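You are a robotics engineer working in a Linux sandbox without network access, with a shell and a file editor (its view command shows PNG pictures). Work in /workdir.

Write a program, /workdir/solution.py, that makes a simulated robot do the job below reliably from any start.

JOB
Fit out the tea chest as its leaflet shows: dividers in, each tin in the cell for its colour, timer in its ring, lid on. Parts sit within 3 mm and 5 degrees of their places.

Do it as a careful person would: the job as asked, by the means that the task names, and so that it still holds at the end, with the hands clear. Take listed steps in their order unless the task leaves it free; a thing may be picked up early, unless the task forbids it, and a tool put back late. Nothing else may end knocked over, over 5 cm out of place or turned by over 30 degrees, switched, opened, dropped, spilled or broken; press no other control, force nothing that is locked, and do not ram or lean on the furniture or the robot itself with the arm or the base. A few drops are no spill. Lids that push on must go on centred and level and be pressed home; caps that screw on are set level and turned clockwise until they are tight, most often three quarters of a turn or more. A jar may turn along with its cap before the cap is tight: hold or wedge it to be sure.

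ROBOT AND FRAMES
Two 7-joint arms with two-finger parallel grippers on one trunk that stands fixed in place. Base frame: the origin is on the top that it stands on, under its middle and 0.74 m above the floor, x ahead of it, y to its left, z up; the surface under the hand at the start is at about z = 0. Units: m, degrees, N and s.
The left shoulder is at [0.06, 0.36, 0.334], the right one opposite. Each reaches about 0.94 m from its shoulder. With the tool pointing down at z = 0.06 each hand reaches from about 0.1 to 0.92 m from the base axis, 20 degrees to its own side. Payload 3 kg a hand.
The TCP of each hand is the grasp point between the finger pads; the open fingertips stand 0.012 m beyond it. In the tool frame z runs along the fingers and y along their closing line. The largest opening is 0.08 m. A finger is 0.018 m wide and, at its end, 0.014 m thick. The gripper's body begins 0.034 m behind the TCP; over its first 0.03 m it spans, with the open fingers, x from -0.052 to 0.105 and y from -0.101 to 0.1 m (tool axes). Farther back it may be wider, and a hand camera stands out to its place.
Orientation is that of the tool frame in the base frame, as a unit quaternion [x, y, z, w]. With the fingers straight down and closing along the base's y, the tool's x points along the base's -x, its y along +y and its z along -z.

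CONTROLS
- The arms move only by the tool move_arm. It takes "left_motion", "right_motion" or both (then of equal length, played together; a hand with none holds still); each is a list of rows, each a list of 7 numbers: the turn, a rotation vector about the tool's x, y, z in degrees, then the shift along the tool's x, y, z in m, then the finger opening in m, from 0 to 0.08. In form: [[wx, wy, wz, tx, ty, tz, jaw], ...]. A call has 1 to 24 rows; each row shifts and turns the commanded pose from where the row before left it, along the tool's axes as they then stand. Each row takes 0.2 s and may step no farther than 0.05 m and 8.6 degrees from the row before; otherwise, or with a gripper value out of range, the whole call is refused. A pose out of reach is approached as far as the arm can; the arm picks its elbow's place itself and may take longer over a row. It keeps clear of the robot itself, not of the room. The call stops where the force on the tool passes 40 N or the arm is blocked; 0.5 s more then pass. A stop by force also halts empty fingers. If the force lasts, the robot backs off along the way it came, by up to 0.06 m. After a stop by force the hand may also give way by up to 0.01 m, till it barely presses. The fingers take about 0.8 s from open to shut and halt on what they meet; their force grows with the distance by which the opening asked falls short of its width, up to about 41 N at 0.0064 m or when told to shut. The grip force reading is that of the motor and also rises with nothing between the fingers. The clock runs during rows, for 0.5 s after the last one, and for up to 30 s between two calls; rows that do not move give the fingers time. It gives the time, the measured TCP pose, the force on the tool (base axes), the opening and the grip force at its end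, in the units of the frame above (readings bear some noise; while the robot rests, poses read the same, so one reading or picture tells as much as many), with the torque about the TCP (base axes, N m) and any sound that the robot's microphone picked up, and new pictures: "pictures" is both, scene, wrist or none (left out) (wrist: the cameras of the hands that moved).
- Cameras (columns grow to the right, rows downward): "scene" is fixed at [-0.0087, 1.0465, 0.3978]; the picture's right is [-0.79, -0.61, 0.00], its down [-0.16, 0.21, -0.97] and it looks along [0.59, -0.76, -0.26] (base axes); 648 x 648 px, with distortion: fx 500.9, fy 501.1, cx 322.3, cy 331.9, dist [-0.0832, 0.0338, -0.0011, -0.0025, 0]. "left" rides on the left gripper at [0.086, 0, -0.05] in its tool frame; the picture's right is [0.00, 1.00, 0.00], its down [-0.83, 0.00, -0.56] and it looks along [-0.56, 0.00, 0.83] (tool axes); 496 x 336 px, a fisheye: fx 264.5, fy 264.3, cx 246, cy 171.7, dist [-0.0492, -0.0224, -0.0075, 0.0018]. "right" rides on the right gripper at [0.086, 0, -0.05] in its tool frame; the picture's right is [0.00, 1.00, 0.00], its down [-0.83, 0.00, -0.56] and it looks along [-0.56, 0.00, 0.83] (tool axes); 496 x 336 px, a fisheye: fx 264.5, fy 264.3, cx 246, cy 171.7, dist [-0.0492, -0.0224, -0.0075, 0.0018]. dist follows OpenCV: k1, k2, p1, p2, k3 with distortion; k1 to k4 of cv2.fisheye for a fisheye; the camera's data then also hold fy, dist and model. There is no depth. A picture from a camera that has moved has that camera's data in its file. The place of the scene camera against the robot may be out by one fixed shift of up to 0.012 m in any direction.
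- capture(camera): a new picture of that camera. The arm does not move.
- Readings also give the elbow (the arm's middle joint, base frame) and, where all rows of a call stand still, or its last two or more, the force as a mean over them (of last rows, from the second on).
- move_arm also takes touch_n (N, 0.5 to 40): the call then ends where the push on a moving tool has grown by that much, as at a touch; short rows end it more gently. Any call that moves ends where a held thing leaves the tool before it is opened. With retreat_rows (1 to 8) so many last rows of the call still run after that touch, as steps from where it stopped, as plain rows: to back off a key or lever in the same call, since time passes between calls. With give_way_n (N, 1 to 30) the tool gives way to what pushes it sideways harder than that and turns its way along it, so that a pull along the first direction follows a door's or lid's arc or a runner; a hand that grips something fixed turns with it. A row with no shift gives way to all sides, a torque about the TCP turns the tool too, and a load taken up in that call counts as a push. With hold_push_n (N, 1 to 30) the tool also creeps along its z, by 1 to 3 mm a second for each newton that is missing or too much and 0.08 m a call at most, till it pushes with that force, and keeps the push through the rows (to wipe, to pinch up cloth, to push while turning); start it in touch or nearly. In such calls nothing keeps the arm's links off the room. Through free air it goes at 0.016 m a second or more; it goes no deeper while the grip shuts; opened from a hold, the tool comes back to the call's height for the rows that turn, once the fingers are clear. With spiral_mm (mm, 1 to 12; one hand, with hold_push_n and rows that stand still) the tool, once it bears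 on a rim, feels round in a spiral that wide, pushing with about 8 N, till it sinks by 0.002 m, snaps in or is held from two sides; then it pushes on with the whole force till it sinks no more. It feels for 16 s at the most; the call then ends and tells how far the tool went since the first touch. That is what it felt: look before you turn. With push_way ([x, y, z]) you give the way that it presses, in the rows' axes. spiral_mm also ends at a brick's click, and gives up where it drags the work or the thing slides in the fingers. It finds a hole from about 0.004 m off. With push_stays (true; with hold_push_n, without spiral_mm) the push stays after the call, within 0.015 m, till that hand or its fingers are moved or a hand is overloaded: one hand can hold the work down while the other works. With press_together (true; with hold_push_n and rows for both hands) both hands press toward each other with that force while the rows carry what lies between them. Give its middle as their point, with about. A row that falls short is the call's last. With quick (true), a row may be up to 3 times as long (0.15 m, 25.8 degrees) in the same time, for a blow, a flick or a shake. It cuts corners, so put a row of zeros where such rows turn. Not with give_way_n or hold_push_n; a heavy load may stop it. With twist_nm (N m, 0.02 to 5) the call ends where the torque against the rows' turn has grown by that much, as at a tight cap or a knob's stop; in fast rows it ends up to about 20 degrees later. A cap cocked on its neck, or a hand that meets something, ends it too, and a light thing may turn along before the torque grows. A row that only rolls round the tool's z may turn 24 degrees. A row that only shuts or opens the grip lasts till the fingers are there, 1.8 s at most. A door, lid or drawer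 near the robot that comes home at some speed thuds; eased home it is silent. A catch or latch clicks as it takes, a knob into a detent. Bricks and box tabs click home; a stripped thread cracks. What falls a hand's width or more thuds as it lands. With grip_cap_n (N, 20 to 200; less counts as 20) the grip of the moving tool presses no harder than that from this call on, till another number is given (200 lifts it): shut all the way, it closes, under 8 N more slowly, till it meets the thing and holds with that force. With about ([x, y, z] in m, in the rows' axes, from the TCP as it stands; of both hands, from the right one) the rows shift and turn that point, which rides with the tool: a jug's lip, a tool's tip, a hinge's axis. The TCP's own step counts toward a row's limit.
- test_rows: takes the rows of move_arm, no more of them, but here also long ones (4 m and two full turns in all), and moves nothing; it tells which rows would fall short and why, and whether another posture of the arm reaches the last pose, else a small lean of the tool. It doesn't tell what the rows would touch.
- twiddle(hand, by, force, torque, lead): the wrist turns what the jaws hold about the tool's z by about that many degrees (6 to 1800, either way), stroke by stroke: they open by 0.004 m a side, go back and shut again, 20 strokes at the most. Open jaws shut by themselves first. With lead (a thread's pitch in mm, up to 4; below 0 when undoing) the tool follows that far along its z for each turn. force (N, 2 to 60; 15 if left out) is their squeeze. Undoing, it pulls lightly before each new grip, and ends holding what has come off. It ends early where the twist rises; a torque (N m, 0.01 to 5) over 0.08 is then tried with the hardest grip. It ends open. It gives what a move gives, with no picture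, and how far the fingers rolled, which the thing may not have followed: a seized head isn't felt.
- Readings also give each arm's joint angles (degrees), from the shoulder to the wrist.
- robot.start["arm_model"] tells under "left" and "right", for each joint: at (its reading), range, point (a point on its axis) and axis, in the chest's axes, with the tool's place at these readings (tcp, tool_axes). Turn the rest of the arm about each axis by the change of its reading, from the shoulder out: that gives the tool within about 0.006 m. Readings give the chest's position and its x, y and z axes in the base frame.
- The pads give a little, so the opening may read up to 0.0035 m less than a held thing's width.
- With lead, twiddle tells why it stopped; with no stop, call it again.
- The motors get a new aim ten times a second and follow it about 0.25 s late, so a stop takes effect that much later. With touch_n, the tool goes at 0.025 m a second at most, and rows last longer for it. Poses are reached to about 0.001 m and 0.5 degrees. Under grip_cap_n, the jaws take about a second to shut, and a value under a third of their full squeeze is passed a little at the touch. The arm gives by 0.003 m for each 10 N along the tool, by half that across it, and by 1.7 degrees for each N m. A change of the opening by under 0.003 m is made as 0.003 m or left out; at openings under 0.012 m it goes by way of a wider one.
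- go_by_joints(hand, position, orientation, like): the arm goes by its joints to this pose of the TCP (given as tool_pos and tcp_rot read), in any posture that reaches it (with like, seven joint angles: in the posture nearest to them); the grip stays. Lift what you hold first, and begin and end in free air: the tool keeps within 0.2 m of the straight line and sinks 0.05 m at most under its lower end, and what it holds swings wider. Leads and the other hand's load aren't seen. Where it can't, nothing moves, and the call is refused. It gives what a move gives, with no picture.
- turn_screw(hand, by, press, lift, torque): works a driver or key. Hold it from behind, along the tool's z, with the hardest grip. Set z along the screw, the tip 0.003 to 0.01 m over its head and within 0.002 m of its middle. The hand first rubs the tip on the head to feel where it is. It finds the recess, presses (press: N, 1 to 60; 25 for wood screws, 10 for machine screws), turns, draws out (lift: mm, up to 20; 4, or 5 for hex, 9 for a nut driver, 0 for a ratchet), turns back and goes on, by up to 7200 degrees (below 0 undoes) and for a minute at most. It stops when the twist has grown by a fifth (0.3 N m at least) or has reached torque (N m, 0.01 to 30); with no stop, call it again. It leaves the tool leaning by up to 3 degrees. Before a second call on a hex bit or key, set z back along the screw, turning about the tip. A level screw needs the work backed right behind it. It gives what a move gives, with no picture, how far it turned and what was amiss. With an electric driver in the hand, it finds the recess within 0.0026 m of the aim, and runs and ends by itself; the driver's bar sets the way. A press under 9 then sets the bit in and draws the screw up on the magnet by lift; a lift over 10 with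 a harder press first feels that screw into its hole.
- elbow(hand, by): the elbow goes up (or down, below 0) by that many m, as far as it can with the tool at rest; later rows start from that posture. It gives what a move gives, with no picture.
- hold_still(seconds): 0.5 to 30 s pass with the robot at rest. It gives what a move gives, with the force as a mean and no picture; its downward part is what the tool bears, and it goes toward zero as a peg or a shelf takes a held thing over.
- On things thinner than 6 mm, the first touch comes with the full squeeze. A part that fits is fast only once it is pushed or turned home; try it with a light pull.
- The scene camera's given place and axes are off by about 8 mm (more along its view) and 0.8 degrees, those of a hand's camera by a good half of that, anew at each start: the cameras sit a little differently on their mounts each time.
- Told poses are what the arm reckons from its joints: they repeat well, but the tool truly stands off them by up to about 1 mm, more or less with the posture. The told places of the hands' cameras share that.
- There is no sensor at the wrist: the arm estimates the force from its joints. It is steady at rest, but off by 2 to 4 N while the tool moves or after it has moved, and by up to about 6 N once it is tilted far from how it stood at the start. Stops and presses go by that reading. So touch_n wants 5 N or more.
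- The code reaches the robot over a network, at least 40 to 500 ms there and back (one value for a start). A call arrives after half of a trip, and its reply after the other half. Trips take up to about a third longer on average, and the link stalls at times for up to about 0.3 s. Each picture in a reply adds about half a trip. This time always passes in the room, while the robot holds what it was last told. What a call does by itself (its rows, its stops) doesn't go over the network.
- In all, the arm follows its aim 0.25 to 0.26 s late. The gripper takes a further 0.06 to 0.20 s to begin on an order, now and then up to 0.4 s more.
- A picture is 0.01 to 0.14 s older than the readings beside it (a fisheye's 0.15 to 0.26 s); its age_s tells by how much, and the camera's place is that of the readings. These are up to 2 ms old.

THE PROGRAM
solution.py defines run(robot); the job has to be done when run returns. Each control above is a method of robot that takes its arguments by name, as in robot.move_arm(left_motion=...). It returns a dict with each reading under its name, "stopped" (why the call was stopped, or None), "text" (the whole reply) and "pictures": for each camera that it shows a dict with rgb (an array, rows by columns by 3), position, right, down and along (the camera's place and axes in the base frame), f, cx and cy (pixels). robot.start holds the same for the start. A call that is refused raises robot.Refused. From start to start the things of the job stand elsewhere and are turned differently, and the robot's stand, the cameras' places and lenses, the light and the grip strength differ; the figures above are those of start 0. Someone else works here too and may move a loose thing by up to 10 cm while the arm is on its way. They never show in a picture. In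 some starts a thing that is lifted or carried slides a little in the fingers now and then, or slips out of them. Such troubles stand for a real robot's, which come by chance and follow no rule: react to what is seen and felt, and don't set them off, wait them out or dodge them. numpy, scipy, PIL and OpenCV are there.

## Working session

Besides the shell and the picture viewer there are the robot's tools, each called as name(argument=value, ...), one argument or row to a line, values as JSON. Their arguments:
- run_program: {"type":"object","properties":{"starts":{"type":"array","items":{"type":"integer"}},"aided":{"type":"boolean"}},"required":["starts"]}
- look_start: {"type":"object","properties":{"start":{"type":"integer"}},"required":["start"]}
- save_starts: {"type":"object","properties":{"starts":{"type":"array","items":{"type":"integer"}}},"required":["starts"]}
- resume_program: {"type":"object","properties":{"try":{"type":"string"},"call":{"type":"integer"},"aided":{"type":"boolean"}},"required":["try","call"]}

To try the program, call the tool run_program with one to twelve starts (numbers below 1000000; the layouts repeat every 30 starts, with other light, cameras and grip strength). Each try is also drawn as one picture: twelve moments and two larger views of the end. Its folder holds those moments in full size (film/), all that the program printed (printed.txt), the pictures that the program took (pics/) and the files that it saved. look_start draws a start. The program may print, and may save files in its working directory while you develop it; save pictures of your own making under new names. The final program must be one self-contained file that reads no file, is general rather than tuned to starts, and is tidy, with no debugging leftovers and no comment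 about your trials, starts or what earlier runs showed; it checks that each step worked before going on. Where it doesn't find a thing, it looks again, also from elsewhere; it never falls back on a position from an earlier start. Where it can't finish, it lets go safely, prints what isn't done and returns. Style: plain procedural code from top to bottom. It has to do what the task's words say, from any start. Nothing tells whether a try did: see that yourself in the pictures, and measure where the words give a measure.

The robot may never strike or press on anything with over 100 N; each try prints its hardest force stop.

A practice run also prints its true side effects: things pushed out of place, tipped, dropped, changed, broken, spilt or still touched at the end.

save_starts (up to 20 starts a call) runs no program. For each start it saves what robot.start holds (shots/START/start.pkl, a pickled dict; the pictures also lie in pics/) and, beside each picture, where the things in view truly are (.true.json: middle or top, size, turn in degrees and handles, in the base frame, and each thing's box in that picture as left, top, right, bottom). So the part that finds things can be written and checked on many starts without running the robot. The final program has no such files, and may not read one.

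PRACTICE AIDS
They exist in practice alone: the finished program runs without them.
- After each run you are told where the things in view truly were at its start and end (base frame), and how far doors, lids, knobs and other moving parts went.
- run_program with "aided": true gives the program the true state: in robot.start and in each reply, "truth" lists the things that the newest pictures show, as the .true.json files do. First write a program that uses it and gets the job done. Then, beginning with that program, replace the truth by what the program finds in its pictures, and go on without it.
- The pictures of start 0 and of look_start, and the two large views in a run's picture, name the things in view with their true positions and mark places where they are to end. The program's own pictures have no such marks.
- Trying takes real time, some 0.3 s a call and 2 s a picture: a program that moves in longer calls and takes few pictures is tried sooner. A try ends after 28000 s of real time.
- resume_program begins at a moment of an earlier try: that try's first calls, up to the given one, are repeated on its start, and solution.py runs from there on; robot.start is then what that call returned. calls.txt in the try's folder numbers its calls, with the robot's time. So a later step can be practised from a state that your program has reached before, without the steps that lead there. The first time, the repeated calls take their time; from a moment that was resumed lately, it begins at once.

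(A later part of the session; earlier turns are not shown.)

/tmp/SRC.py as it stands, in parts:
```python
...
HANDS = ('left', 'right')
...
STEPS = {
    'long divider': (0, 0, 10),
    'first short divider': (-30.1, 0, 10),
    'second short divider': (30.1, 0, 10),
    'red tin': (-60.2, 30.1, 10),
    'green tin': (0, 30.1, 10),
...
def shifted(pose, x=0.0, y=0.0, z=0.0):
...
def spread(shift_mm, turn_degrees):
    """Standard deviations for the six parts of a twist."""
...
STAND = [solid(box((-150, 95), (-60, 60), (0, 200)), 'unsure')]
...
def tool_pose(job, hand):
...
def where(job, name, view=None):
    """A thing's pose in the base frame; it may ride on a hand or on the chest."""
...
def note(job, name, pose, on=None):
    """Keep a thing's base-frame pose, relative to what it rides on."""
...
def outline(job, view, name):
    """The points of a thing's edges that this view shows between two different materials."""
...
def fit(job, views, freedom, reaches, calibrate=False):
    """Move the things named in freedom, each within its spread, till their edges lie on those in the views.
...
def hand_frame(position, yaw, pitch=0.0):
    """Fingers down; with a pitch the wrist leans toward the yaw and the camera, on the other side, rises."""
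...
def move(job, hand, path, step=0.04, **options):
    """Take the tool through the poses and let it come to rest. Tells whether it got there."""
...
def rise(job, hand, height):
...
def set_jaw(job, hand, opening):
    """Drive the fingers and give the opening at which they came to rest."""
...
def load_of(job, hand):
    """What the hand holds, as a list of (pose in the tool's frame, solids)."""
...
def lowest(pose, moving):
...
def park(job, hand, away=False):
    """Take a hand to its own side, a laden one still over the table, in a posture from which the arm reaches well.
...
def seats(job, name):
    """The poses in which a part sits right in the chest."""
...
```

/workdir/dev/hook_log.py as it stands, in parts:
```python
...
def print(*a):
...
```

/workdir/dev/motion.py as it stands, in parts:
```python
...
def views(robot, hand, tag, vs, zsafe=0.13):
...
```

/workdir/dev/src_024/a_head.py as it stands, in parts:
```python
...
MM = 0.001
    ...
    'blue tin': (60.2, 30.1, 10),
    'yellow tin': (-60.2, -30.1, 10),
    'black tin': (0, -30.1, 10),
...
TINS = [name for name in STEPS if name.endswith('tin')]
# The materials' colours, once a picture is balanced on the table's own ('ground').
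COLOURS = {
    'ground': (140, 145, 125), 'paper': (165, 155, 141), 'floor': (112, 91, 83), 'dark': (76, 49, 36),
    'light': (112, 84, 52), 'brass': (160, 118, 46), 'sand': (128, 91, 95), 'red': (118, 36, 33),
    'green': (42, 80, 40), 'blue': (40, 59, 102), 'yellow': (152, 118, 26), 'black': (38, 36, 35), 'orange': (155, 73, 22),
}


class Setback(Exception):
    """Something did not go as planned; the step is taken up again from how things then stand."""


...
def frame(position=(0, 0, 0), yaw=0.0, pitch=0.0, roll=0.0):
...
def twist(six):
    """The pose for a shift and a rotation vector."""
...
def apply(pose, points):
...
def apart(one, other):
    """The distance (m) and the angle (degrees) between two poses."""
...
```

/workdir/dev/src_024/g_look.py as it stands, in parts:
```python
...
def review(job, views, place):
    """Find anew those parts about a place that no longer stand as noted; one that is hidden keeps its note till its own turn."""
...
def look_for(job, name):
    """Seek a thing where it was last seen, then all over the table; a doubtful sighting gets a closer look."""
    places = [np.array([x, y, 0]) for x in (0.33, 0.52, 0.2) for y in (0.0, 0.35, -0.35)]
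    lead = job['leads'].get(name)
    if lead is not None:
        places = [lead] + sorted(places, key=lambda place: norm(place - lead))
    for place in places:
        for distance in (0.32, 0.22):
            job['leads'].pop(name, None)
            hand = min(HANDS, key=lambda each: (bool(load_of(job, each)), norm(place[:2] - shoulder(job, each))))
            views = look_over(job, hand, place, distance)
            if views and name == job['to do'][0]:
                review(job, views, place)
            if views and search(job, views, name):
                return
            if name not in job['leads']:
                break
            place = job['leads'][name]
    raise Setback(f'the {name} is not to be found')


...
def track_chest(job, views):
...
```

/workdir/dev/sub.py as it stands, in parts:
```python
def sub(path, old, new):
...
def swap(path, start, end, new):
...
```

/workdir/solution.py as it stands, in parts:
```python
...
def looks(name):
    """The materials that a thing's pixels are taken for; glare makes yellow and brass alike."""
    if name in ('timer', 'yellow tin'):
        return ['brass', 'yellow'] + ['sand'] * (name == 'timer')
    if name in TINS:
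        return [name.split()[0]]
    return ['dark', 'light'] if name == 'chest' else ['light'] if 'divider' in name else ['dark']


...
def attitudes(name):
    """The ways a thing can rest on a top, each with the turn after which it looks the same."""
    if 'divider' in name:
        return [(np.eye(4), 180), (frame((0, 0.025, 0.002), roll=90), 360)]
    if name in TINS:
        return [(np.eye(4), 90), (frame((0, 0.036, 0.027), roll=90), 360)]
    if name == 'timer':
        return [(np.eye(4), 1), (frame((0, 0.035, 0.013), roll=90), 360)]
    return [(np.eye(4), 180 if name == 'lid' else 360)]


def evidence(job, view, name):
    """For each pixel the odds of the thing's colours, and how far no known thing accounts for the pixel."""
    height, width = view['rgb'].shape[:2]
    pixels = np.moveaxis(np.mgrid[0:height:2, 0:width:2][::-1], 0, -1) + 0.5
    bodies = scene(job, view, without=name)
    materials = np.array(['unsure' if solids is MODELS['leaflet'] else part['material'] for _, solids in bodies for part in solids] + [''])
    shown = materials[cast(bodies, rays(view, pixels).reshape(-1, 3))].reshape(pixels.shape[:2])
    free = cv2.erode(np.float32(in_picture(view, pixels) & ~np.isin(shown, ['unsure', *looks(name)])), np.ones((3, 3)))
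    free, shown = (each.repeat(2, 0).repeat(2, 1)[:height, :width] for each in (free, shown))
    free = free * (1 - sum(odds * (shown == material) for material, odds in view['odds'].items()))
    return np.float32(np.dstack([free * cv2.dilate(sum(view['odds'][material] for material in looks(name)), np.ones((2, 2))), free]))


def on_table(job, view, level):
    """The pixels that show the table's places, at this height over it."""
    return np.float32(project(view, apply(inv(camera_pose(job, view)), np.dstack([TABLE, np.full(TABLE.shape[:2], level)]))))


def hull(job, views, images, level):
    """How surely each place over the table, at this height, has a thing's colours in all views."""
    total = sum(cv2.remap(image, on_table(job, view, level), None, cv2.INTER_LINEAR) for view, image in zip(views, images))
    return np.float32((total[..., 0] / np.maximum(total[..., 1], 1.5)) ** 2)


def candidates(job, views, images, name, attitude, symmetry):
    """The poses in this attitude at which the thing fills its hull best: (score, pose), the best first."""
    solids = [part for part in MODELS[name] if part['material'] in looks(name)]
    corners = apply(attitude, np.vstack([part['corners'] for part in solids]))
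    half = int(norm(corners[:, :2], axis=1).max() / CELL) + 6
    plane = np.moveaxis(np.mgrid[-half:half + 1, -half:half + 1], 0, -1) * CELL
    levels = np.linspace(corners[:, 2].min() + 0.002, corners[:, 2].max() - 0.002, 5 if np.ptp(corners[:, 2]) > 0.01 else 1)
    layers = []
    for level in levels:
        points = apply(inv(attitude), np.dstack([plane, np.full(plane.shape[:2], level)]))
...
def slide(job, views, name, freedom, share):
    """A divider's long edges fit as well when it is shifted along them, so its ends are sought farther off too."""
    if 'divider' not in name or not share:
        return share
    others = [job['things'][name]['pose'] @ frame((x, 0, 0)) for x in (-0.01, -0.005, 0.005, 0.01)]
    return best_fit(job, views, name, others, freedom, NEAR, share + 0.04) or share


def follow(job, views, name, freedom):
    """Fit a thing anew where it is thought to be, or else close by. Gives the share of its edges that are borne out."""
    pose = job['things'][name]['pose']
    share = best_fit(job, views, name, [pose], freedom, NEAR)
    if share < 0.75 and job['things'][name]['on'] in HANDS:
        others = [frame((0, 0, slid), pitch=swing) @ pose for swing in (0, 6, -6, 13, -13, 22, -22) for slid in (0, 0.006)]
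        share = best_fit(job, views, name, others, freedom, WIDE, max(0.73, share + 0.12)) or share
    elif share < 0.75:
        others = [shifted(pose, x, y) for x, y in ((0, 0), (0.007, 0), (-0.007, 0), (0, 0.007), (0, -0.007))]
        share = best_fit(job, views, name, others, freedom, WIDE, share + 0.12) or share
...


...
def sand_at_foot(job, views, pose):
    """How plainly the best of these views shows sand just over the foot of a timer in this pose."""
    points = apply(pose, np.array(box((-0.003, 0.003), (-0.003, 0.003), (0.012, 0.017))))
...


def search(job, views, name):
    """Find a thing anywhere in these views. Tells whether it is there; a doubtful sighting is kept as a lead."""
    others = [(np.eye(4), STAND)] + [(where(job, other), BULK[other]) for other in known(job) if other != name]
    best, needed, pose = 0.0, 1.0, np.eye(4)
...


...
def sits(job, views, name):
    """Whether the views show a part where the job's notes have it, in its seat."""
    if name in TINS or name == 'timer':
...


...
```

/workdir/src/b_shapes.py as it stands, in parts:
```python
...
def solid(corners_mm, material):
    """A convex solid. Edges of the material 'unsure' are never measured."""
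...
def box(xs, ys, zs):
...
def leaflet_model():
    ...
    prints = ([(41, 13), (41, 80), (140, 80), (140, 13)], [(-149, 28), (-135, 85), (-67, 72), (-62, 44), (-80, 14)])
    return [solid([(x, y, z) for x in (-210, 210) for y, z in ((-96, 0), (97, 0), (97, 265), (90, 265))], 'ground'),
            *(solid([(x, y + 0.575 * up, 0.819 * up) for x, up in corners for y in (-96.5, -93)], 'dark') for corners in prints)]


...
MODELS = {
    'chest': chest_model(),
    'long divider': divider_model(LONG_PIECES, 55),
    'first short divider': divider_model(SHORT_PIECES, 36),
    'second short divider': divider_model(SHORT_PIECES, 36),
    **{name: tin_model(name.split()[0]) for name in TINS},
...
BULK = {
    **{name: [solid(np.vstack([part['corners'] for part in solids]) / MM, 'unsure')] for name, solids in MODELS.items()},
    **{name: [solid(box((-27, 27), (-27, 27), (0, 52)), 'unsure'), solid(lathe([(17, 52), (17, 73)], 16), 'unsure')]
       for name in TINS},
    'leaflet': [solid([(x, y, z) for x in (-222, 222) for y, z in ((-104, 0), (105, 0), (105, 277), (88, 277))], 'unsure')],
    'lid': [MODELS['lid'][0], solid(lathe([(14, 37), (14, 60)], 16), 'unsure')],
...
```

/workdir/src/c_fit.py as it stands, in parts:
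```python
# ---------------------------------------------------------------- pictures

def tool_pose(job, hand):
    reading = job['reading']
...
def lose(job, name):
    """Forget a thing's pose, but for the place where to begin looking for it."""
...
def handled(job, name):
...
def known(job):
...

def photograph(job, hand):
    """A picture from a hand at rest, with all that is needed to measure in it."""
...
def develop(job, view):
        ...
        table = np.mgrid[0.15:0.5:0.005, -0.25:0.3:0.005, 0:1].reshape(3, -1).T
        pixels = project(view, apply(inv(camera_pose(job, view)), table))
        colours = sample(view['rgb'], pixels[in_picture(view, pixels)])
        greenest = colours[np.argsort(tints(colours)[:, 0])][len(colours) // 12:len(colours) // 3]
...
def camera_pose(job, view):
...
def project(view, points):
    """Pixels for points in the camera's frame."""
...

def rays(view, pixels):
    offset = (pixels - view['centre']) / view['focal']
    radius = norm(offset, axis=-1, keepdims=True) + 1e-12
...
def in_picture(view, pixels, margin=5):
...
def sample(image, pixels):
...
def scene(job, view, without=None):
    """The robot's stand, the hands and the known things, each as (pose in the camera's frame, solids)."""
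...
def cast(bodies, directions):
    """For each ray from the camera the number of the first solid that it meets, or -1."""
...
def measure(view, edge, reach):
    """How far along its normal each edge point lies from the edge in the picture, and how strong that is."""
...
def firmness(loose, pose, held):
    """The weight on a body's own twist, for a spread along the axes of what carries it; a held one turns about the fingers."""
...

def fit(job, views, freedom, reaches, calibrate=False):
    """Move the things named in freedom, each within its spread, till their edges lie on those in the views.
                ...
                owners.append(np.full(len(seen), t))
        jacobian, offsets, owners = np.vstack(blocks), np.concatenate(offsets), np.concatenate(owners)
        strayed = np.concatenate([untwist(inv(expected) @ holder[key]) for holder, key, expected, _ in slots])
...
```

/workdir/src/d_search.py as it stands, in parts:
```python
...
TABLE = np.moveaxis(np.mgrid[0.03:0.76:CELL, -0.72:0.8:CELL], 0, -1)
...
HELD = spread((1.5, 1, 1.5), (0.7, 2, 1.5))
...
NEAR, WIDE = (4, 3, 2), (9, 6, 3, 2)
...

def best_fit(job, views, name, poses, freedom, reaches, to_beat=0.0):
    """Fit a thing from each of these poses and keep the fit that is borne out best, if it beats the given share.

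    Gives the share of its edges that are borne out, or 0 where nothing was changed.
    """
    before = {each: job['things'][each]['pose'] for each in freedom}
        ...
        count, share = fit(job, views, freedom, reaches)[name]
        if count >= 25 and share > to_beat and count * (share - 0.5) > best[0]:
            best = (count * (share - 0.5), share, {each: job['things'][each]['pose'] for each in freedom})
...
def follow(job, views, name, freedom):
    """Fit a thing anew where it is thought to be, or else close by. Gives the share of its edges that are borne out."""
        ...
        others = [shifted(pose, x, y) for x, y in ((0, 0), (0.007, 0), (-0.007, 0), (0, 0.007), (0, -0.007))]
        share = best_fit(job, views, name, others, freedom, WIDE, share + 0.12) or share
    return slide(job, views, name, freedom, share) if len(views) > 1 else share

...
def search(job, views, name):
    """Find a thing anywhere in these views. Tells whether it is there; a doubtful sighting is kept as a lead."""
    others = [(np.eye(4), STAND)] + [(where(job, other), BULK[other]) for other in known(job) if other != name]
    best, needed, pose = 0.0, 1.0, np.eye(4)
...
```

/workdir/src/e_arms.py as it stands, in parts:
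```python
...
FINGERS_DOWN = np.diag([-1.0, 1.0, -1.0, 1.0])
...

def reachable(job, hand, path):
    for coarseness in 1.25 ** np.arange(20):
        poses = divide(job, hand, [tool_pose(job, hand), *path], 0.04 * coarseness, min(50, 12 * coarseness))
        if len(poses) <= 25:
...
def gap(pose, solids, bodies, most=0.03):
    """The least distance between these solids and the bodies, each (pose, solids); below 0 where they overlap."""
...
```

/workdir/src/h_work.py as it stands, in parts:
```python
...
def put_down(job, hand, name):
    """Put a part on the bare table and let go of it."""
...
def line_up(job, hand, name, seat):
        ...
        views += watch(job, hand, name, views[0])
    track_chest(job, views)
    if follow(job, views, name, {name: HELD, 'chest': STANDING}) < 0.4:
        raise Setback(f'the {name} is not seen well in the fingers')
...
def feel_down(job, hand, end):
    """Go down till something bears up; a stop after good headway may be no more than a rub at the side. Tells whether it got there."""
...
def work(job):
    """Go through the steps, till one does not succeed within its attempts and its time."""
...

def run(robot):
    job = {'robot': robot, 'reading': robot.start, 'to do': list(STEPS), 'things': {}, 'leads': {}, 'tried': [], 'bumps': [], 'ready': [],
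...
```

View /workdir/v/o.png

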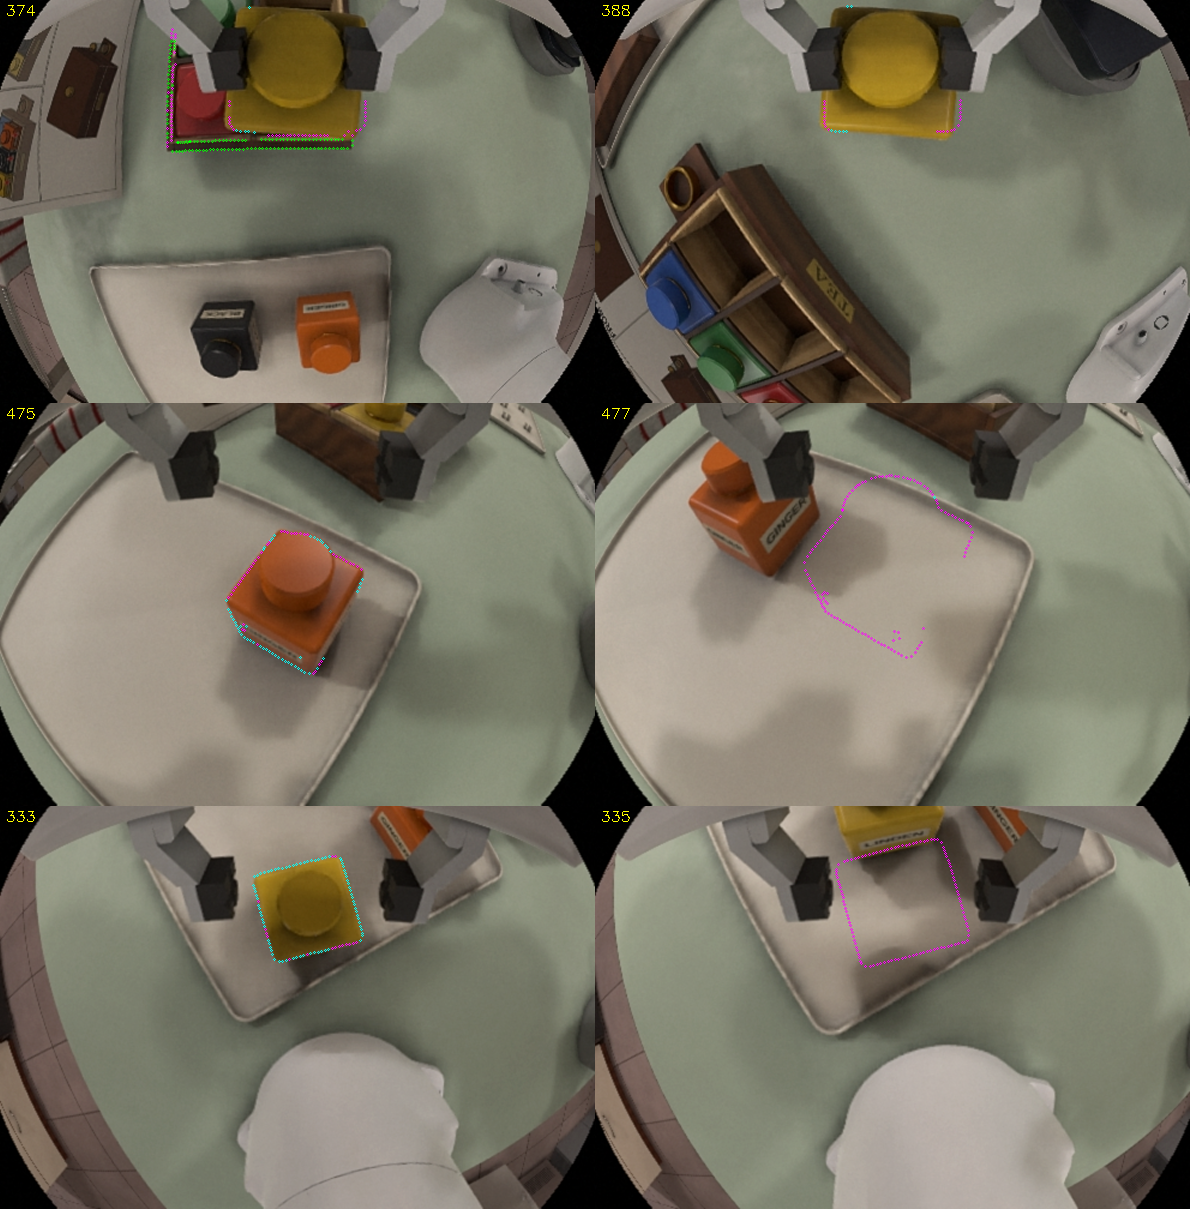

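```bash
cd /workdir && cp -r src dev/src_026 && python -c "import black" ; python -c "import pyflakes"; python -c "import pycodestyle"; python --version; for f in src/*.py; do echo $f $(awk 'length>120' $f | wc -l) $(awk 'length>130' $f | wc -l); done
```

```text
Python 3.13.15
src/a_head.py 1 0
src/b_shapes.py 4 0
src/c_fit.py 7 0
src/d_search.py 16 6
src/e_arms.py 2 0
src/f_plan.py 22 9
src/g_look.py 6 0
src/h_work.py 9 8Traceback (most recent call last):
  File "<string>", line 1, in <module>
    import black
ModuleNotFoundError: No module named 'black'
Traceback (most recent call last):
  File "<string>", line 1, in <module>
    import pyflakes
ModuleNotFoundError: No module named 'pyflakes'
Traceback (most recent call last):
  File "<string>", line 1, in <module>
    import pycodestyle
ModuleNotFoundError: No module named 'pycodestyle'
```

```bash
cd /workdir/dev && python - <<'P'
from sub import *
sub('d_search.py', '''def best_fit(job, views, name, poses, freedom, reaches, to_beat=0.0):
    """Fit a thing from each of these poses and keep the fit that is borne out best, if it beats the given share.

    Gives the share of its edges that are borne out, or 0 where nothing was changed.
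    """''', '''def best_fit(job, views, name, poses, freedom, reaches, to_beat=0.0, fewest=25):
    """Fit a thing from each of these poses and keep the fit that is borne out best.

    A fit must show the fewest edge points asked for and beat the given share of them that are borne out.
    Gives its share, or 0 where nothing was changed.
    """''')
sub('d_search.py', "if count >= 25 and share", "if count >= fewest and share")
sub('d_search.py', '''        share = best_fit(job, views, name, others, freedom, WIDE, share + 0.12) or share
''', '''        # A pose must not win by hiding the edges that do not fit.
        fewest = max(25, 0.85 * sum(len(outline(job, view, name)['points']) for view in views))
        share = best_fit(job, views, name, others, freedom, WIDE, share + 0.12, fewest) or share
''')
sub('d_search.py', '''    others = [(np.eye(4), STAND)] + [(where''', '''    if not views:
        return False
    others = [(np.eye(4), STAND)] + [(where''')
sub('g_look.py', '''            if views and name == job['to do'][0]:
                review(job, views, place)
            if views and search(job, views, name):''', '''            if name == job['to do'][0]:
                review(job, views, place)
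            if search(job, views, name):''')
sub('h_work.py', '''    track_chest(job, views)
    if follow(job, views, name, {name: HELD, 'chest\'''', '''    # The lid hides the chest from the camera of the hand that holds it.
    track_chest(job, views[-1:] if name == 'lid' else views)
    if follow(job, views, name, {name: HELD, 'chest\'''')
swap('h_work.py', 'def run(robot):', None, '''def let_go(job, hand, name):
    """Put a held part on the bare table or, failing that, on whatever lies under the parked hand."""
    with contextlib.suppress(Setback):
        put_down(job, hand, name)
    if load_of(job, hand):
        here = tool_pose(job, hand)
        feel_down(job, hand, shifted(here, z=-lowest(here, load_of(job, hand))))
        note(job, name, where(job, name))
        set_jaw(job, hand, job['reading'][hand + '_gripper_width'] + 0.018)
        rise(job, hand, 0.05)


def run(robot):
    job = {
        'robot': robot,
        'reading': robot.start,                         # the newest readings
        'to do': list(STEPS),
        'things': {},                                   # each known thing's pose, and what it rides on
        'leads': {},                                    # where to begin looking for a thing that is lost
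        'tried': [],                                    # the grasps tried so far
        'bumps': [],                                    # where the fingers met something unseen
        'bare': np.zeros(TABLE.shape[:2]),              # how surely each place of the table is bare
        'jaw': dict.fromkeys(HANDS, 0.08),              # the openings asked for
        'ready': [],                                    # the hands whose cameras are set up
        'balance': {},                                  # each camera's colour gains
        'mount': dict.fromkeys(HANDS, np.eye(4)),       # how each camera sits off its told place
        'slack': dict.fromkeys(HANDS, spread(2, 0.3)),  # and how far that may still be out
    }
    for hand in HANDS:
        raised = shifted(tool_pose(job, hand), z=max(0, 0.35 - tool_pose(job, hand)[2, 3]))
        move(job, hand, [raised, hand_frame((0.38, raised[1, 3], 0.35), 0)])
        park(job, hand)
    work(job)
    for name, hand in [(name, thing['on']) for name, thing in job['things'].items() if thing['on'] in HANDS]:
        with contextlib.suppress(Setback, robot.Refused):
            let_go(job, hand, name)
    for hand in HANDS:
        with contextlib.suppress(Setback, robot.Refused):
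            park(job, hand)
    print('Not done: ' + ', '.join(job['to do']) if job['to do'] else 'The chest is fitted out.')
''')
P
rm -rf /tmp/src_logic; cp -r /workdir/src /tmp/src_logic; cd /workdir; awk 'length>120 {print FILENAME":"FNR": "$0}' src/*.py
```

```text
src/a_head.py:45:     'green': (42, 80, 40), 'blue': (40, 59, 102), 'yellow': (152, 118, 26), 'black': (38, 36, 35), 'orange': (155, 73, 22),
src/b_shapes.py:65:               solid(box((-16, 16), (-27.2, 27.2), (24, 32)), 'unsure'), solid(box((-27.2, 27.2), (-16, 16), (24, 32)), 'unsure')]
src/b_shapes.py:89:             *(solid([(x, y + 0.575 * up, 0.819 * up) for x, up in corners for y in (-96.5, -93)], 'dark') for corners in prints)]
src/b_shapes.py:121:     **{name: [solid(np.vstack([part['corners'] for part in solids]) / MM, 'unsure')] for name, solids in MODELS.items()},
src/b_shapes.py:124:     'leaflet': [solid([(x, y, z) for x in (-222, 222) for y, z in ((-104, 0), (105, 0), (105, 277), (88, 277))], 'unsure')],
src/c_fit.py:63:     for (material, colour), (glare, weight) in itertools.product(COLOURS.items(), ((0, 1), (0.022, 0.4), (0.065, 0.15))):
src/c_fit.py:173:     clean = ((met[:, 0] == owners[shown]) & (materials[:, 0] != materials[:, 1]) & ~np.isin(materials, ('unsure', 'sand')).any(1)
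src/c_fit.py:175:     colours = np.log(np.array([[COLOURS[each] for each in pair] for pair in materials[clean, :2]]).reshape(-1, 2, 3) + 12.0)
src/c_fit.py:205:     """The weight on a body's own twist, for a spread along the axes of what carries it; a held one turns about the fingers."""
src/c_fit.py:218:     slots += [(view, 'sway', np.eye(4), job['slack'][view['hand']] if view['hand'] == views[0]['hand'] else spread(2, 0.2))
src/c_fit.py:222:     stiffness = block_diag(*(firmness(loose, expected, holder.get('on') in HANDS) for holder, _, expected, loose in slots))
src/c_fit.py:230:                 gradient = np.column_stack([np.sum((project(view, seen + 1e-5 * axis) - edge['pixels']) * edge['normals'], 1)
src/d_search.py:42:     materials = np.array(['unsure' if solids is MODELS['leaflet'] else part['material'] for _, solids in bodies for part in solids] + [''])
src/d_search.py:47:     return np.float32(np.dstack([free * cv2.dilate(sum(view['odds'][material] for material in looks(name)), np.ones((2, 2))), free]))
src/d_search.py:52:     return np.float32(project(view, apply(inv(camera_pose(job, view)), np.dstack([TABLE, np.full(TABLE.shape[:2], level)]))))
src/d_search.py:57:     total = sum(cv2.remap(image, on_table(job, view, level), None, cv2.INTER_LINEAR) for view, image in zip(views, images))
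src/d_search.py:67:     levels = np.linspace(corners[:, 2].min() + 0.002, corners[:, 2].max() - 0.002, 5 if np.ptp(corners[:, 2]) > 0.01 else 1)
src/d_search.py:71:         inside = np.float32(np.any([np.all(points @ part['planes'][:, :3].T + part['planes'][:, 3] < 0.0005, -1) for part in solids], 0))
src/d_search.py:80:     scores = np.array([sum(cv2.filter2D(layer[window], -1, cv2.warpAffine(shape, cv2.getRotationMatrix2D((half, half), yaw, 1), shape.shape))
src/d_search.py:125:         others = [frame((0, 0, slid), pitch=swing) @ pose for swing in (0, 6, -6, 13, -13, 22, -22) for slid in (0, 0.006)]
src/d_search.py:136:     """Batches of poses that a thing may have, each with its spread: on the table and, once it has been handled, in its seat or askew."""
src/d_search.py:144:         for tilt, spin in ((0, 0), (25, 0), (25, 90), (50, 0), (50, 45), (70, 0), (90, 0), (90, 45), (110, 0), (130, 0)):
src/d_search.py:147:             found = [each for level in levels for each in candidates(job, views, images, name, shifted(attitude, z=level), 360)[:2]]
src/d_search.py:150:         turns = [twist([0, 0, 0, *np.radians(angle) * axis]) for angle in (20, -20, 40, -40, 90, -90, 180) for axis in np.eye(3)]
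src/d_search.py:158:     return max(sample(view['odds']['sand'], project(view, apply(inv(camera_pose(job, view)), points))).mean() for view in views)
src/d_search.py:169:         poses = [each for each in poses if gap(each, BULK[name], others) > -0.012 and (name != 'lid' or each[2, 2] > 0.3)]
src/d_search.py:170:         share = slide(job, views, name, {name: loose}, best_fit(job, views, name, poses, {name: loose}, WIDE, best + 0.04))
src/d_search.py:194:     """How much of a thing's outline has colours that only it accounts for, and how much of them lies just outside it."""
src/e_arms.py:57:         poses += [frame(start[:3, 3] + share * (end[:3, 3] - start[:3, 3]), *(first + share * (last - first))) @ FINGERS_DOWN
src/e_arms.py:137:     bodies = [(where(job, name), BULK[name]) for name in known(job) if job['things'][name]['on'] != hand and name not in without]
src/f_plan.py:13:     """The least gap to the table and the things that the moving bodies, given in the tool's frame, keep along its poses."""
src/f_plan.py:26:     raised = [shifted(pose, z=max(0, level - lowest(pose, [(np.eye(4), hand_model(0.0))] + load))) for pose in (start, end)]
src/f_plan.py:76:     if min(apart(tool_pose(job, hand), station(aside))[0] for aside in (first, 145)) > 0.02 and not travel(job, hand, station(first)):
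src/f_plan.py:88:     """Ways to hold a part, each (cost, tool's pose in the part's frame); the dearer kinds are for a part that has fallen over."""
src/f_plan.py:91:         by_top = [((along - places[0]) / 20 + abs(pitch - 25) / 10 + (up - 48), hand_frame((along * MM, 0, up * MM), 0, pitch))
src/f_plan.py:94:                      for up, pitch in ((0.044, 45), (0.04, 75), (0.025, 90), (0.01, 105), (0.006, 135), (0.002, 165)) for turn in (0, 180)]
src/f_plan.py:95:         by_edges = [(6 + abs(along - 15) / 20 + pitch / 5, frame((0, 0, 0.025), roll=face) @ hand_frame((along * MM, 0, 0.0145), turn, pitch))
src/f_plan.py:96:                     for along in range(0, places[-1], 15) for pitch in (0, 15, 30, 45) for turn in (0, 180) for face in (90, -90)]
src/f_plan.py:106:     from_the_side = [(6, hand_frame((0, 0, cap - 0.003), yaw, pitch) @ frame((0, 0, -0.005))) for pitch in (66, 76, -50) for yaw in yaws]
src/f_plan.py:107:     by_body = [(6 + rank + 6 * shallow + abs(pitch - 90) / 20, hand_frame((0, 0, up), yaw, pitch) @ frame((0, 0, -reserve), turn))
src/f_plan.py:109:                for pitch in (range(60, 121, 15) if shallow else range(45, 181, 15)) for yaw in sides for turn in (0, 180)]
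src/f_plan.py:111:                   for shallow, reserve in enumerate((0.008, 0.023 if name in TINS else 0.016)) for yaw in yaws for turn in (90, -90)]
src/f_plan.py:132:     """Ways to pass a part on, the handiest first: each (the part's pose, the other hand's grip). Each hand leans to its own side."""
src/f_plan.py:143:                 found.append((cost + abs(turn) / 25 + max(0, strain - 90) / 15 + 5 * max(0, 1.4 - norm(up)), place, other))
src/f_plan.py:148:     """Poses in which a part can rest on the bare table, upright if the grip allows, clear of the things and handy for this arm."""
src/f_plan.py:159:         found += [pose for pose in (frame([*place, 0], yaw) @ attitude for yaw in range(0, 360, 30)) if gap(pose, BULK[name], bodies) > 0.02]
src/f_plan.py:164:     """The handiest of these places for a part held by this grip, and how far above it the fingers must let go; or None."""
src/f_plan.py:174:             if room(job, hand, [shifted(place @ grip, z=drop + up) for up in (0, 0.015, 0.03)], hand_shape, [name]) > 0.0015)
src/f_plan.py:184:     """The grasps that touch nothing else, the handiest first: hand, grip's number, opening, and where to take the part."""
src/f_plan.py:196:         if (hand, number, goal) not in given and room(job, hand, steps_down, [(np.eye(4), hand_model(opening))]) >= 0.003:
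src/f_plan.py:202:     """Ways to push a part into the open with shut fingers, the best first: the tool's poses at the start and at the end."""
src/f_plan.py:223:     """The handiest grasp from which the part can be set in, or else passed on or put on the table: (hand, grip's number, opening) or None."""
src/g_look.py:4: SEARCH_ORDER = ['chest', 'leaflet', *TINS, 'lid', 'long divider', 'first short divider', 'second short divider', 'timer']
src/g_look.py:15:         if any(travel(job, hand, viewpoint(target, distance + back, yaw, pitch)) for back in (0.0, 0.06) for pitch in pitches):
src/g_look.py:18:             job['bare'] = np.maximum(job['bare'], sample(views[-1]['odds']['ground'], pixels) * in_picture(views[-1], pixels))
src/g_look.py:23:     """Find anew those parts about a place that no longer stand as noted; one that is hidden keeps its note till its own turn."""
src/g_look.py:67:     _, share = fit(job, views, {'chest': spread((10, 10, 0.3), (0.05, 0.05, 5))}, (12, 8, 5, 3, 2), calibrate=True)['chest']
src/g_look.py:99:         if room(job, watcher, [pose], [(np.eye(4), hand_model(0.08))], most=0.03) >= 0.025 and travel(job, watcher, pose):
src/h_work.py:70:         if travel(job, hand, place @ inv(thing['pose']), 0.03) and travel(job, taker, start) and reachable(job, taker, [place @ grip]):
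src/h_work.py:77:     if not move(job, taker, [end @ frame((0, 0, -0.03)), end], 0.005, touch_n=9) or abs(set_jaw(job, taker, 0.0) - girth(name, grip)) > 0.003:
src/h_work.py:103:     """The rims that a part passes: height over its seat, the part's axes along which it fits closely, and how far to rock it."""
src/h_work.py:117:     showings = [shifted(over_seat(high + up, turn), x=-back) for turn in np.multiply((80, 55, -80), SIDE[hand]) for back, up in ((0, 0), (0.07, 0), (0.07, 0.07))]
src/h_work.py:143:     """Go down till something bears up; a stop after good headway may be no more than a rub at the side. Tells whether it got there."""
src/h_work.py:159:             rocking = [shifted(seated, *stroke * np.sin(beat * np.pi / 4) * axes[:2, ways[beat // 8 % len(ways)]], rim + (1 - beat / 8) * MM)
src/h_work.py:173:     """See that a part sits in its seat: by one look, or by three when in doubt and for the lid, beside which the timer must still stand."""
src/h_work.py:190:     """Bring a held part to its seat and let go of it; where this grip has no way there, change it. Gives the hand that set it in."""
```

```bash
cd /workdir/dev && python - <<'P'
from sub import *
# ---- head
swap('a_head.py', "COLOURS = {", "\n\nclass Setback", """COLOURS = {
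    'ground': (140, 145, 125), 'paper': (165, 155, 141), 'floor': (112, 91, 83),
    'dark': (76, 49, 36), 'light': (112, 84, 52), 'brass': (160, 118, 46), 'sand': (128, 91, 95),
    'red': (118, 36, 33), 'green': (42, 80, 40), 'blue': (40, 59, 102),
    'yellow': (152, 118, 26), 'black': (38, 36, 35), 'orange': (155, 73, 22),
}
""")
# ---- shapes
sub('b_shapes.py', """(24, 32)), 'unsure'), solid(box((-27.2""", """(24, 32)), 'unsure'),
              solid(box((-27.2""")
sub('b_shapes.py', """    return [solid([(x, y, z) for x in (-210, 210) for y, z in ((-96, 0), (97, 0), (97, 265), (90, 265))], 'ground'),
            *(solid([(x, y + 0.575 * up, 0.819 * up) for x, up in corners for y in (-96.5, -93)], 'dark') for corners in prints)]
""", """    solids = [solid([(x, y, z) for x in (-210, 210) for y, z in ((-96, 0), (97, 0), (97, 265), (90, 265))], 'ground')]
    for corners in prints:
        solids.append(solid([(x, y + 0.575 * up, 0.819 * up) for x, up in corners for y in (-96.5, -93)], 'dark'))
    return solids
""")
sub('b_shapes.py', """/ MM, 'unsure')] for name, solids in MODELS.items()},""", """/ MM, 'unsure')]
       for name, solids in MODELS.items()},""")
sub('b_shapes.py', """    'leaflet': [solid([(x, y, z) for x in (-222, 222) for y, z in ((-104, 0), (105, 0), (105, 277), (88, 277))], 'unsure')],""",
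"""    'leaflet': [solid([(x, y, z) for x in (-222, 222) for y, z in ((-104, 0), (105, 0), (105, 277), (88, 277))],
                      'unsure')],""")
# ---- fit
sub('c_fit.py', """# ---------------------------------------------------------------- pictures

def tool_pose""", """# -------------------------------------------------------------- job's notes

def tool_pose""")
sub('c_fit.py', """def photograph(job, hand):""", """# ---------------------------------------------------------------- pictures

def photograph(job, hand):""")
sub('c_fit.py', """        pixels = project(view, apply(inv(camera_pose(job, view)), table))
""", """        pixels = pixels_of(job, view, table)
""")
sub('c_fit.py', """    for (material, colour), (glare, weight) in itertools.product(COLOURS.items(), ((0, 1), (0.022, 0.4), (0.065, 0.15))):
""", """    glares = ((0, 1), (0.022, 0.4), (0.065, 0.15))
    for (material, colour), (glare, weight) in itertools.product(COLOURS.items(), glares):
""")
sub('c_fit.py', """def rays(view, pixels):
""", """def pixels_of(job, view, points):
    \"\"\"Pixels for points in the base frame.\"\"\"
    return project(view, apply(inv(camera_pose(job, view)), points))


def rays(view, pixels):
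""")
sub('c_fit.py', """    clean = ((met[:, 0] == owners[shown]) & (materials[:, 0] != materials[:, 1]) & ~np.isin(materials, ('unsure', 'sand')).any(1)
             & np.all(materials[:, 0::2] == materials[:, :1], 1) & np.all(materials[:, 1::2] == materials[:, 1:2], 1))
    colours = np.log(np.array([[COLOURS[each] for each in pair] for pair in materials[clean, :2]]).reshape(-1, 2, 3) + 12.0)
""", """    inner, outer = materials[:, 0::2], materials[:, 1::2]
    clean = ((met[:, 0] == owners[shown]) & (inner[:, 0] != outer[:, 0])
             & np.all(inner == inner[:, :1], 1) & np.all(outer == outer[:, :1], 1)
             & ~np.isin(materials, ('unsure', 'sand')).any(1))
    colours = np.log(np.reshape([COLOURS[each] for each in materials[clean, :2].ravel()], (-1, 2, 3)) + 12.0)
""")
sub('c_fit.py', '''    """The weight on a body's own twist, for a spread along the axes of what carries it; a held one turns about the fingers."""''',
'''    """The weight on a body's own twist, for a spread along its carrier's axes; a held one turns about the fingers."""''')
swap('c_fit.py', "def fit(job, views, freedom", "        jacobian, offsets, owners =", '''def slopes(view, edge):
    """How each edge point moves along its normal with a twist of its thing, and with a twist of the camera."""
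    seen = apply(edge['pose'], edge['points'])
    gradient = np.column_stack([np.sum((project(view, seen + 1e-5 * axis) - edge['pixels']) * edge['normals'], 1)
                                for axis in np.eye(3)]) / 1e-5
    own = gradient @ edge['pose'][:3, :3]
    return np.hstack([own, np.cross(edge['points'], own)]), -np.hstack([gradient, np.cross(seen, gradient)])


def fit(job, views, freedom, reaches, calibrate=False):
    """Move the things named in freedom, each within its spread, till their edges lie on those in the views.

    Each camera may sway a little, that of a second hand more. Gives for each thing the number of its edge
    points in view and the share of them that the pictures bear out.
    """
    things = job['things']
    slots = [(things[name], 'pose', things[name]['pose'], loose) for name, loose in freedom.items()]
    for view in views:
        loose = job['slack'][view['hand']] if view['hand'] == views[0]['hand'] else spread(2, 0.2)
        slots.append((view, 'sway', np.eye(4), loose))
    if calibrate:
        slots.append((job['mount'], views[0]['hand'], np.eye(4), spread(4, 0.6)))
    stiffness = block_diag(*(firmness(loose, expected, holder.get('on') in HANDS)
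                             for holder, _, expected, loose in slots))
    for reach in reaches:
        blocks, offsets, owners = [np.empty((0, 6 * len(slots)))], [[]], [[]]
        for (v, view), (t, name) in itertools.product(enumerate(views), enumerate(freedom)):
            edge = outline(job, view, name)
            if len(edge['points']):
                offset, strength = measure(view, edge, reach)
                block = np.zeros((len(offset), len(slots), 6))
                block[:, t], block[:, len(freedom) + v] = slopes(view, edge)
                if calibrate:
                    block[:, -1] = block[:, len(freedom) + v]
                blocks.append(block.reshape(len(offset), -1))
                offsets.append(np.where(strength > 0.1, offset, 1e3))
                owners.append(np.full(len(offset), t))
''')
P
cat > /workdir/src/d_search.py <<'P'
# ---------------------------------------------------------- finding things

CELL = 0.003
TABLE = np.moveaxis(np.mgrid[0.03:0.76:CELL, -0.72:0.8:CELL], 0, -1)
# How far a thing may be from the pose that it is thought to have.
STANDING = spread((4, 4, 0.7), (0.3, 0.3, 4))
LOOSE = spread((4, 4, 3), (4, 4, 5))
ASKEW = spread(8, 12)
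HELD = spread((1.5, 1, 1.5), (0.7, 2, 1.5))
SEATED = spread((0.7, 0.7, 0.5), 0.5)
# Over how many pixels an edge is sought, round by round.
NEAR, WIDE = (4, 3, 2), (9, 6, 3, 2)


def looks(name):
    """The materials that a thing's pixels are taken for; glare makes yellow and brass alike."""
    if name in ('timer', 'yellow tin'):
        return ['brass', 'yellow'] + ['sand'] * (name == 'timer')
    if name in TINS:
        return [name.split()[0]]
    return ['dark', 'light'] if name == 'chest' else ['light'] if 'divider' in name else ['dark']


def tallness(name):
    return max(part['corners'][:, 2].max() for part in BULK[name])


def attitudes(name):
    """The ways a thing can rest on a top, each with the turn after which it looks the same."""
    if 'divider' in name:
        return [(np.eye(4), 180), (frame((0, 0.025, 0.002), roll=90), 360)]
    if name in TINS:
        return [(np.eye(4), 90), (frame((0, 0.036, 0.027), roll=90), 360)]
    if name == 'timer':
        return [(np.eye(4), 1), (frame((0, 0.035, 0.013), roll=90), 360)]
    return [(np.eye(4), 180 if name == 'lid' else 360)]


def at_height(places, level):
    return np.dstack([places, np.full(places.shape[:2], level)])


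def evidence(job, view, name):
    """For each pixel the odds of the thing's colours, and how far no known thing accounts for the pixel."""
    height, width = view['rgb'].shape[:2]
    pixels = np.moveaxis(np.mgrid[0:height:2, 0:width:2][::-1], 0, -1) + 0.5
    bodies = scene(job, view, without=name)
    materials = np.array(['unsure' if solids is MODELS['leaflet'] else part['material']
                          for _, solids in bodies for part in solids] + [''])
    shown = materials[cast(bodies, rays(view, pixels).reshape(-1, 3))].reshape(pixels.shape[:2])
    free = cv2.erode(np.float32(in_picture(view, pixels) & ~np.isin(shown, ['unsure', *looks(name)])), np.ones((3, 3)))
    free, shown = (each.repeat(2, 0).repeat(2, 1)[:height, :width] for each in (free, shown))
    free = free * (1 - sum(odds * (shown == material) for material, odds in view['odds'].items()))
    coloured = cv2.dilate(sum(view['odds'][material] for material in looks(name)), np.ones((2, 2)))
    return np.float32(np.dstack([free * coloured, free]))


def on_table(job, view, level):
    """The pixels that show the table's places, at this height over it."""
    return np.float32(pixels_of(job, view, at_height(TABLE, level)))


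def hull(job, views, images, level):
    """How surely each place over the table, at this height, has a thing's colours in all views."""
    total = sum(cv2.remap(image, on_table(job, view, level), None, cv2.INTER_LINEAR)
                for view, image in zip(views, images))
    return np.float32((total[..., 0] / np.maximum(total[..., 1], 1.5)) ** 2)


def turned(shape, yaw):
    middle = len(shape) // 2
    return cv2.warpAffine(shape, cv2.getRotationMatrix2D((middle, middle), yaw, 1), shape.shape)


def candidates(job, views, images, name, attitude, symmetry):
    """The poses in this attitude at which the thing fills its hull best: (score, pose), the best first."""
    solids = [part for part in MODELS[name] if part['material'] in looks(name)]
    corners = apply(attitude, np.vstack([part['corners'] for part in solids]))
    half = int(norm(corners[:, :2], axis=1).max() / CELL) + 6
    plane = np.moveaxis(np.mgrid[-half:half + 1, -half:half + 1], 0, -1) * CELL
    bottom, top, layers = corners[:, 2].min(), corners[:, 2].max(), []
    for level in np.linspace(bottom + 0.002, top - 0.002, 5 if top - bottom > 0.01 else 1):
        points = apply(inv(attitude), at_height(plane, level))
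        inside = np.float32(np.any([np.all(points @ part['planes'][:, :3].T + part['planes'][:, 3] < 0.0005, -1)
                                    for part in solids], 0))
        shell = cv2.dilate(inside, np.ones((9, 9))) - cv2.dilate(inside, np.ones((3, 3)))
        if inside.any():
            layers.append((hull(job, views, images, level + 0.002), inside / inside.sum() - shell / shell.sum()))
    filled = np.argwhere(sum(layer[0] for layer in layers) > 0.1 * len(layers))
    if not len(filled):
        return []
    window = tuple(slice(max(0, low - half), high + half) for low, high in zip(filled.min(0), filled.max(0)))
    yaws = np.linspace(0, symmetry, int(symmetry * half / 110) + 1, endpoint=False)
    scores = np.array([sum(cv2.filter2D(layer[window], -1, turned(shape, yaw)) for layer, shape in layers)
                       for yaw in yaws]) / len(layers)
    places, found = at_height(TABLE[window], 0.002), []
    while len(found) < 6 and scores.max() > max(0.05, 0.4 * found[0][0] if found else 0):
        k, i, j = np.unravel_index(np.argmax(scores), scores.shape)
        pose = frame(places[i, j], yaws[k])
        found.append((scores[k, i, j], pose @ attitude))
        near = np.all(np.abs(apply(inv(pose), places)[..., :2]) < 0.008 + 0.7 * np.abs(corners[:, :2]).max(0), -1)
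        for alike in np.flatnonzero(np.abs((yaws - yaws[k] + symmetry / 2) % symmetry - symmetry / 2) < 20):
            scores[alike][near] = 0
    return found


def best_fit(job, views, name, poses, freedom, reaches, to_beat=0.0, fewest=25):
    """Fit a thing from each of these poses and keep the fit that is borne out best.

    A fit must show at least the fewest edge points, and the share of them that is borne out must beat the given one.
    Gives that share, or 0 where nothing was changed.
    """
    before = {each: job['things'][each]['pose'] for each in freedom}
    best = (-np.inf, 0.0, before)
    for pose in poses:
        for each in freedom:
            job['things'][each]['pose'] = pose if each == name else before[each]
        count, share = fit(job, views, freedom, reaches)[name]
        if count >= fewest and share > to_beat and count * (share - 0.5) > best[0]:
            best = (count * (share - 0.5), share, {each: job['things'][each]['pose'] for each in freedom})
    for each, pose in best[2].items():
        job['things'][each]['pose'] = pose
    return best[1]


def slide(job, views, name, freedom, share):
    """A divider's long edges fit as well when it is shifted along them, so its ends are sought farther off too."""
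    if 'divider' not in name or not share:
        return share
    others = [job['things'][name]['pose'] @ frame((x, 0, 0)) for x in (-0.01, -0.005, 0.005, 0.01)]
    return best_fit(job, views, name, others, freedom, NEAR, share + 0.04) or share


def follow(job, views, name, freedom):
    """Fit a thing anew where it is thought to be, or else close by. Gives the share of its edges that are borne out."""
    pose = job['things'][name]['pose']
    share = best_fit(job, views, name, [pose], freedom, NEAR)
    if share < 0.75 and job['things'][name]['on'] in HANDS:
        others = [frame((0, 0, slid), pitch=swing) @ pose
                  for swing in (0, 6, -6, 13, -13, 22, -22) for slid in (0, 0.006)]
        share = best_fit(job, views, name, others, freedom, WIDE, max(0.73, share + 0.12)) or share
    elif share < 0.75:
        others = [shifted(pose, x, y) for x, y in ((0, 0), (0.007, 0), (-0.007, 0), (0, 0.007), (0, -0.007))]
        # A pose must not win by hiding the edges that do not fit.
        fewest = max(25, 0.85 * sum(len(outline(job, view, name)['points']) for view in views))
        share = best_fit(job, views, name, others, freedom, WIDE, share + 0.12, fewest) or share
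    return slide(job, views, name, freedom, share) if len(views) > 1 else share


def askew_poses(job, views, images, name):
    """Likely poses of a part that leans or lies on something."""
    poses = []
    for tilt, spin in ((0, 0), (25, 0), (25, 90), (50, 0), (50, 45), (70, 0), (90, 0), (90, 45), (110, 0), (130, 0)):
        attitude, found = frame(roll=tilt) @ frame(yaw=spin), []
        for level in np.arange(0, 0.08, 0.015) - lowest(attitude, [(np.eye(4), BULK[name])]):
            found += candidates(job, views, images, name, shifted(attitude, z=level), 360)[:2]
        poses += [pose for _, pose in sorted(found, key=lambda each: -each[0])[:4]]
    return poses


def guesses(job, views, name):
    """Batches of poses that a thing may have, each with its spread.

    It rests on the table or, once it has been handled, in its seat or askew; last the best guess so far is turned.
    """
    images = [evidence(job, view, name) for view in views]
    for attitude, symmetry in attitudes(name):
        poses = [pose for _, pose in candidates(job, views, images, name, attitude, symmetry)]
        yield poses, LOOSE if name in TINS else spread((8, 8, 2), (0.5, 0.5, 5))
    if handled(job, name) and len(views) > 1:
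        yield [shifted(seats(job, name)[0], z=up) for up in (0.003, 0.012, 0.025, 0.045)], LOOSE
        yield askew_poses(job, views, images, name), ASKEW
        middle = frame((0, 0, tallness(name) / 2))
        turns = [twist([0, 0, 0, *np.radians(angle) * axis])
                 for angle in (20, -20, 40, -40, 90, -90, 180) for axis in np.eye(3)]
        for _ in range(2):
            yield [where(job, name) @ middle @ turn @ inv(middle) for turn in turns], ASKEW


def agreement(job, view, name):
    """How much of a thing's outline has colours that only it accounts for, and how much of them lies just outside."""
    stray = evidence(job, view, name)[::2, ::2, 0]
    pixels = np.moveaxis(np.mgrid[0:stray.shape[0], 0:stray.shape[1]][::-1], 0, -1) * 2.0
    bodies = [(inv(camera_pose(job, view)) @ where(job, name, view), MODELS[name])] + scene(job, view, without=name)
    met = cast(bodies, rays(view, pixels).reshape(-1, 3)).reshape(stray.shape)
    own = np.isin(met, [k for k, part in enumerate(MODELS[name]) if part['material'] in looks(name)])
    around = (cv2.dilate(np.float32(own), np.ones((11, 11))) > 0) & ~np.isin(met, range(len(MODELS[name])))
    return stray[own].sum() / max(own.sum(), 20), stray[around].sum() / max(own.sum(), 20)


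def sand_at_foot(job, views, pose):
    """How plainly the best of these views shows sand just over the foot of a timer in this pose."""
    points = apply(pose, np.array(box((-0.003, 0.003), (-0.003, 0.003), (0.012, 0.017))))
    return max(sample(view['odds']['sand'], pixels_of(job, view, points)).mean() for view in views)


def search(job, views, name):
    """Find a thing anywhere in these views. Tells whether it is there; a doubtful sighting is kept as a lead."""
    if not views:
        return False
    others = [(np.eye(4), STAND)] + [(where(job, other), BULK[other]) for other in known(job) if other != name]
    best, needed, pose = 0.0, 1.0, np.eye(4)
    note(job, name, pose)
    for poses, loose in guesses(job, views, name):
        poses = [each for each in poses
                 if gap(each, BULK[name], others) > -0.012 and (name != 'lid' or each[2, 2] > 0.3)]
        share = best_fit(job, views, name, poses, {name: loose}, WIDE, best + 0.04)
        share = slide(job, views, name, {name: loose}, share)
        if share:
            fill, spill = np.mean([agreement(job, view, name) for view in views], 0)
            if fill >= (0.1 if name == 'timer' else 0.4):
                doubtful = fill < 0.4 or 'divider' in name and spill > 0.2
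                best, needed, pose = share, 0.72 if doubtful else 0.58, where(job, name)
        if best:
            note(job, name, pose)
        if best >= 0.8:
            break
    if best >= needed:
        if name == 'timer':
            # Its edges are alike either way round; the sand tells which end is its foot.
            either = (pose, pose @ frame((0, 0, tallness(name)), roll=180))
            note(job, name, max(either, key=lambda each: sand_at_foot(job, views, each) + 0.05 * each[2, 2]))
        return True
    if best > 0.3:
        lose(job, name)
    else:
        del job['things'][name]
    return False


def sits(job, views, name):
    """Whether the views show a part where the job's notes have it, in its seat."""
    if name in TINS or name == 'timer':
        fill, spill = np.mean([agreement(job, view, name) for view in views], 0)
        return fill >= (0.4 if name in TINS else 0.3) and spill <= 0.25
    seat = job['things'][name]['pose']
    share = best_fit(job, views, name, [seat], {name: LOOSE if name == 'lid' else SEATED}, NEAR)
    distance, angle = apart(seat, job['things'][name]['pose'])
    job['things'][name]['pose'] = seat
    return share >= 0.5 and distance < 0.0025 and angle < 2.2
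P
cd /workdir/dev && python - <<'P'
from sub import *
sub('e_arms.py', """        poses += [frame(start[:3, 3] + share * (end[:3, 3] - start[:3, 3]), *(first + share * (last - first))) @ FINGERS_DOWN
                  for share in np.arange(1, count + 1) / count]
""", """        for share in np.arange(1, count + 1) / count:
            position = start[:3, 3] + share * (end[:3, 3] - start[:3, 3])
            poses.append(frame(position, *(first + share * (last - first))) @ FINGERS_DOWN)
""")
sub('e_arms.py', """BULK[name]) for name in known(job) if job['things'][name]['on'] != hand""", """BULK[name]) for name in known(job)
              if job['things'][name]['on'] != hand""")
sub('e_arms.py', '''def reachable(job, hand, path):
''', '''def reachable(job, hand, path):
    """Whether the arm can follow the path from where it stands, by the robot's own test of at most 24 rows."""
''')
P
```

```text
(no output)
```

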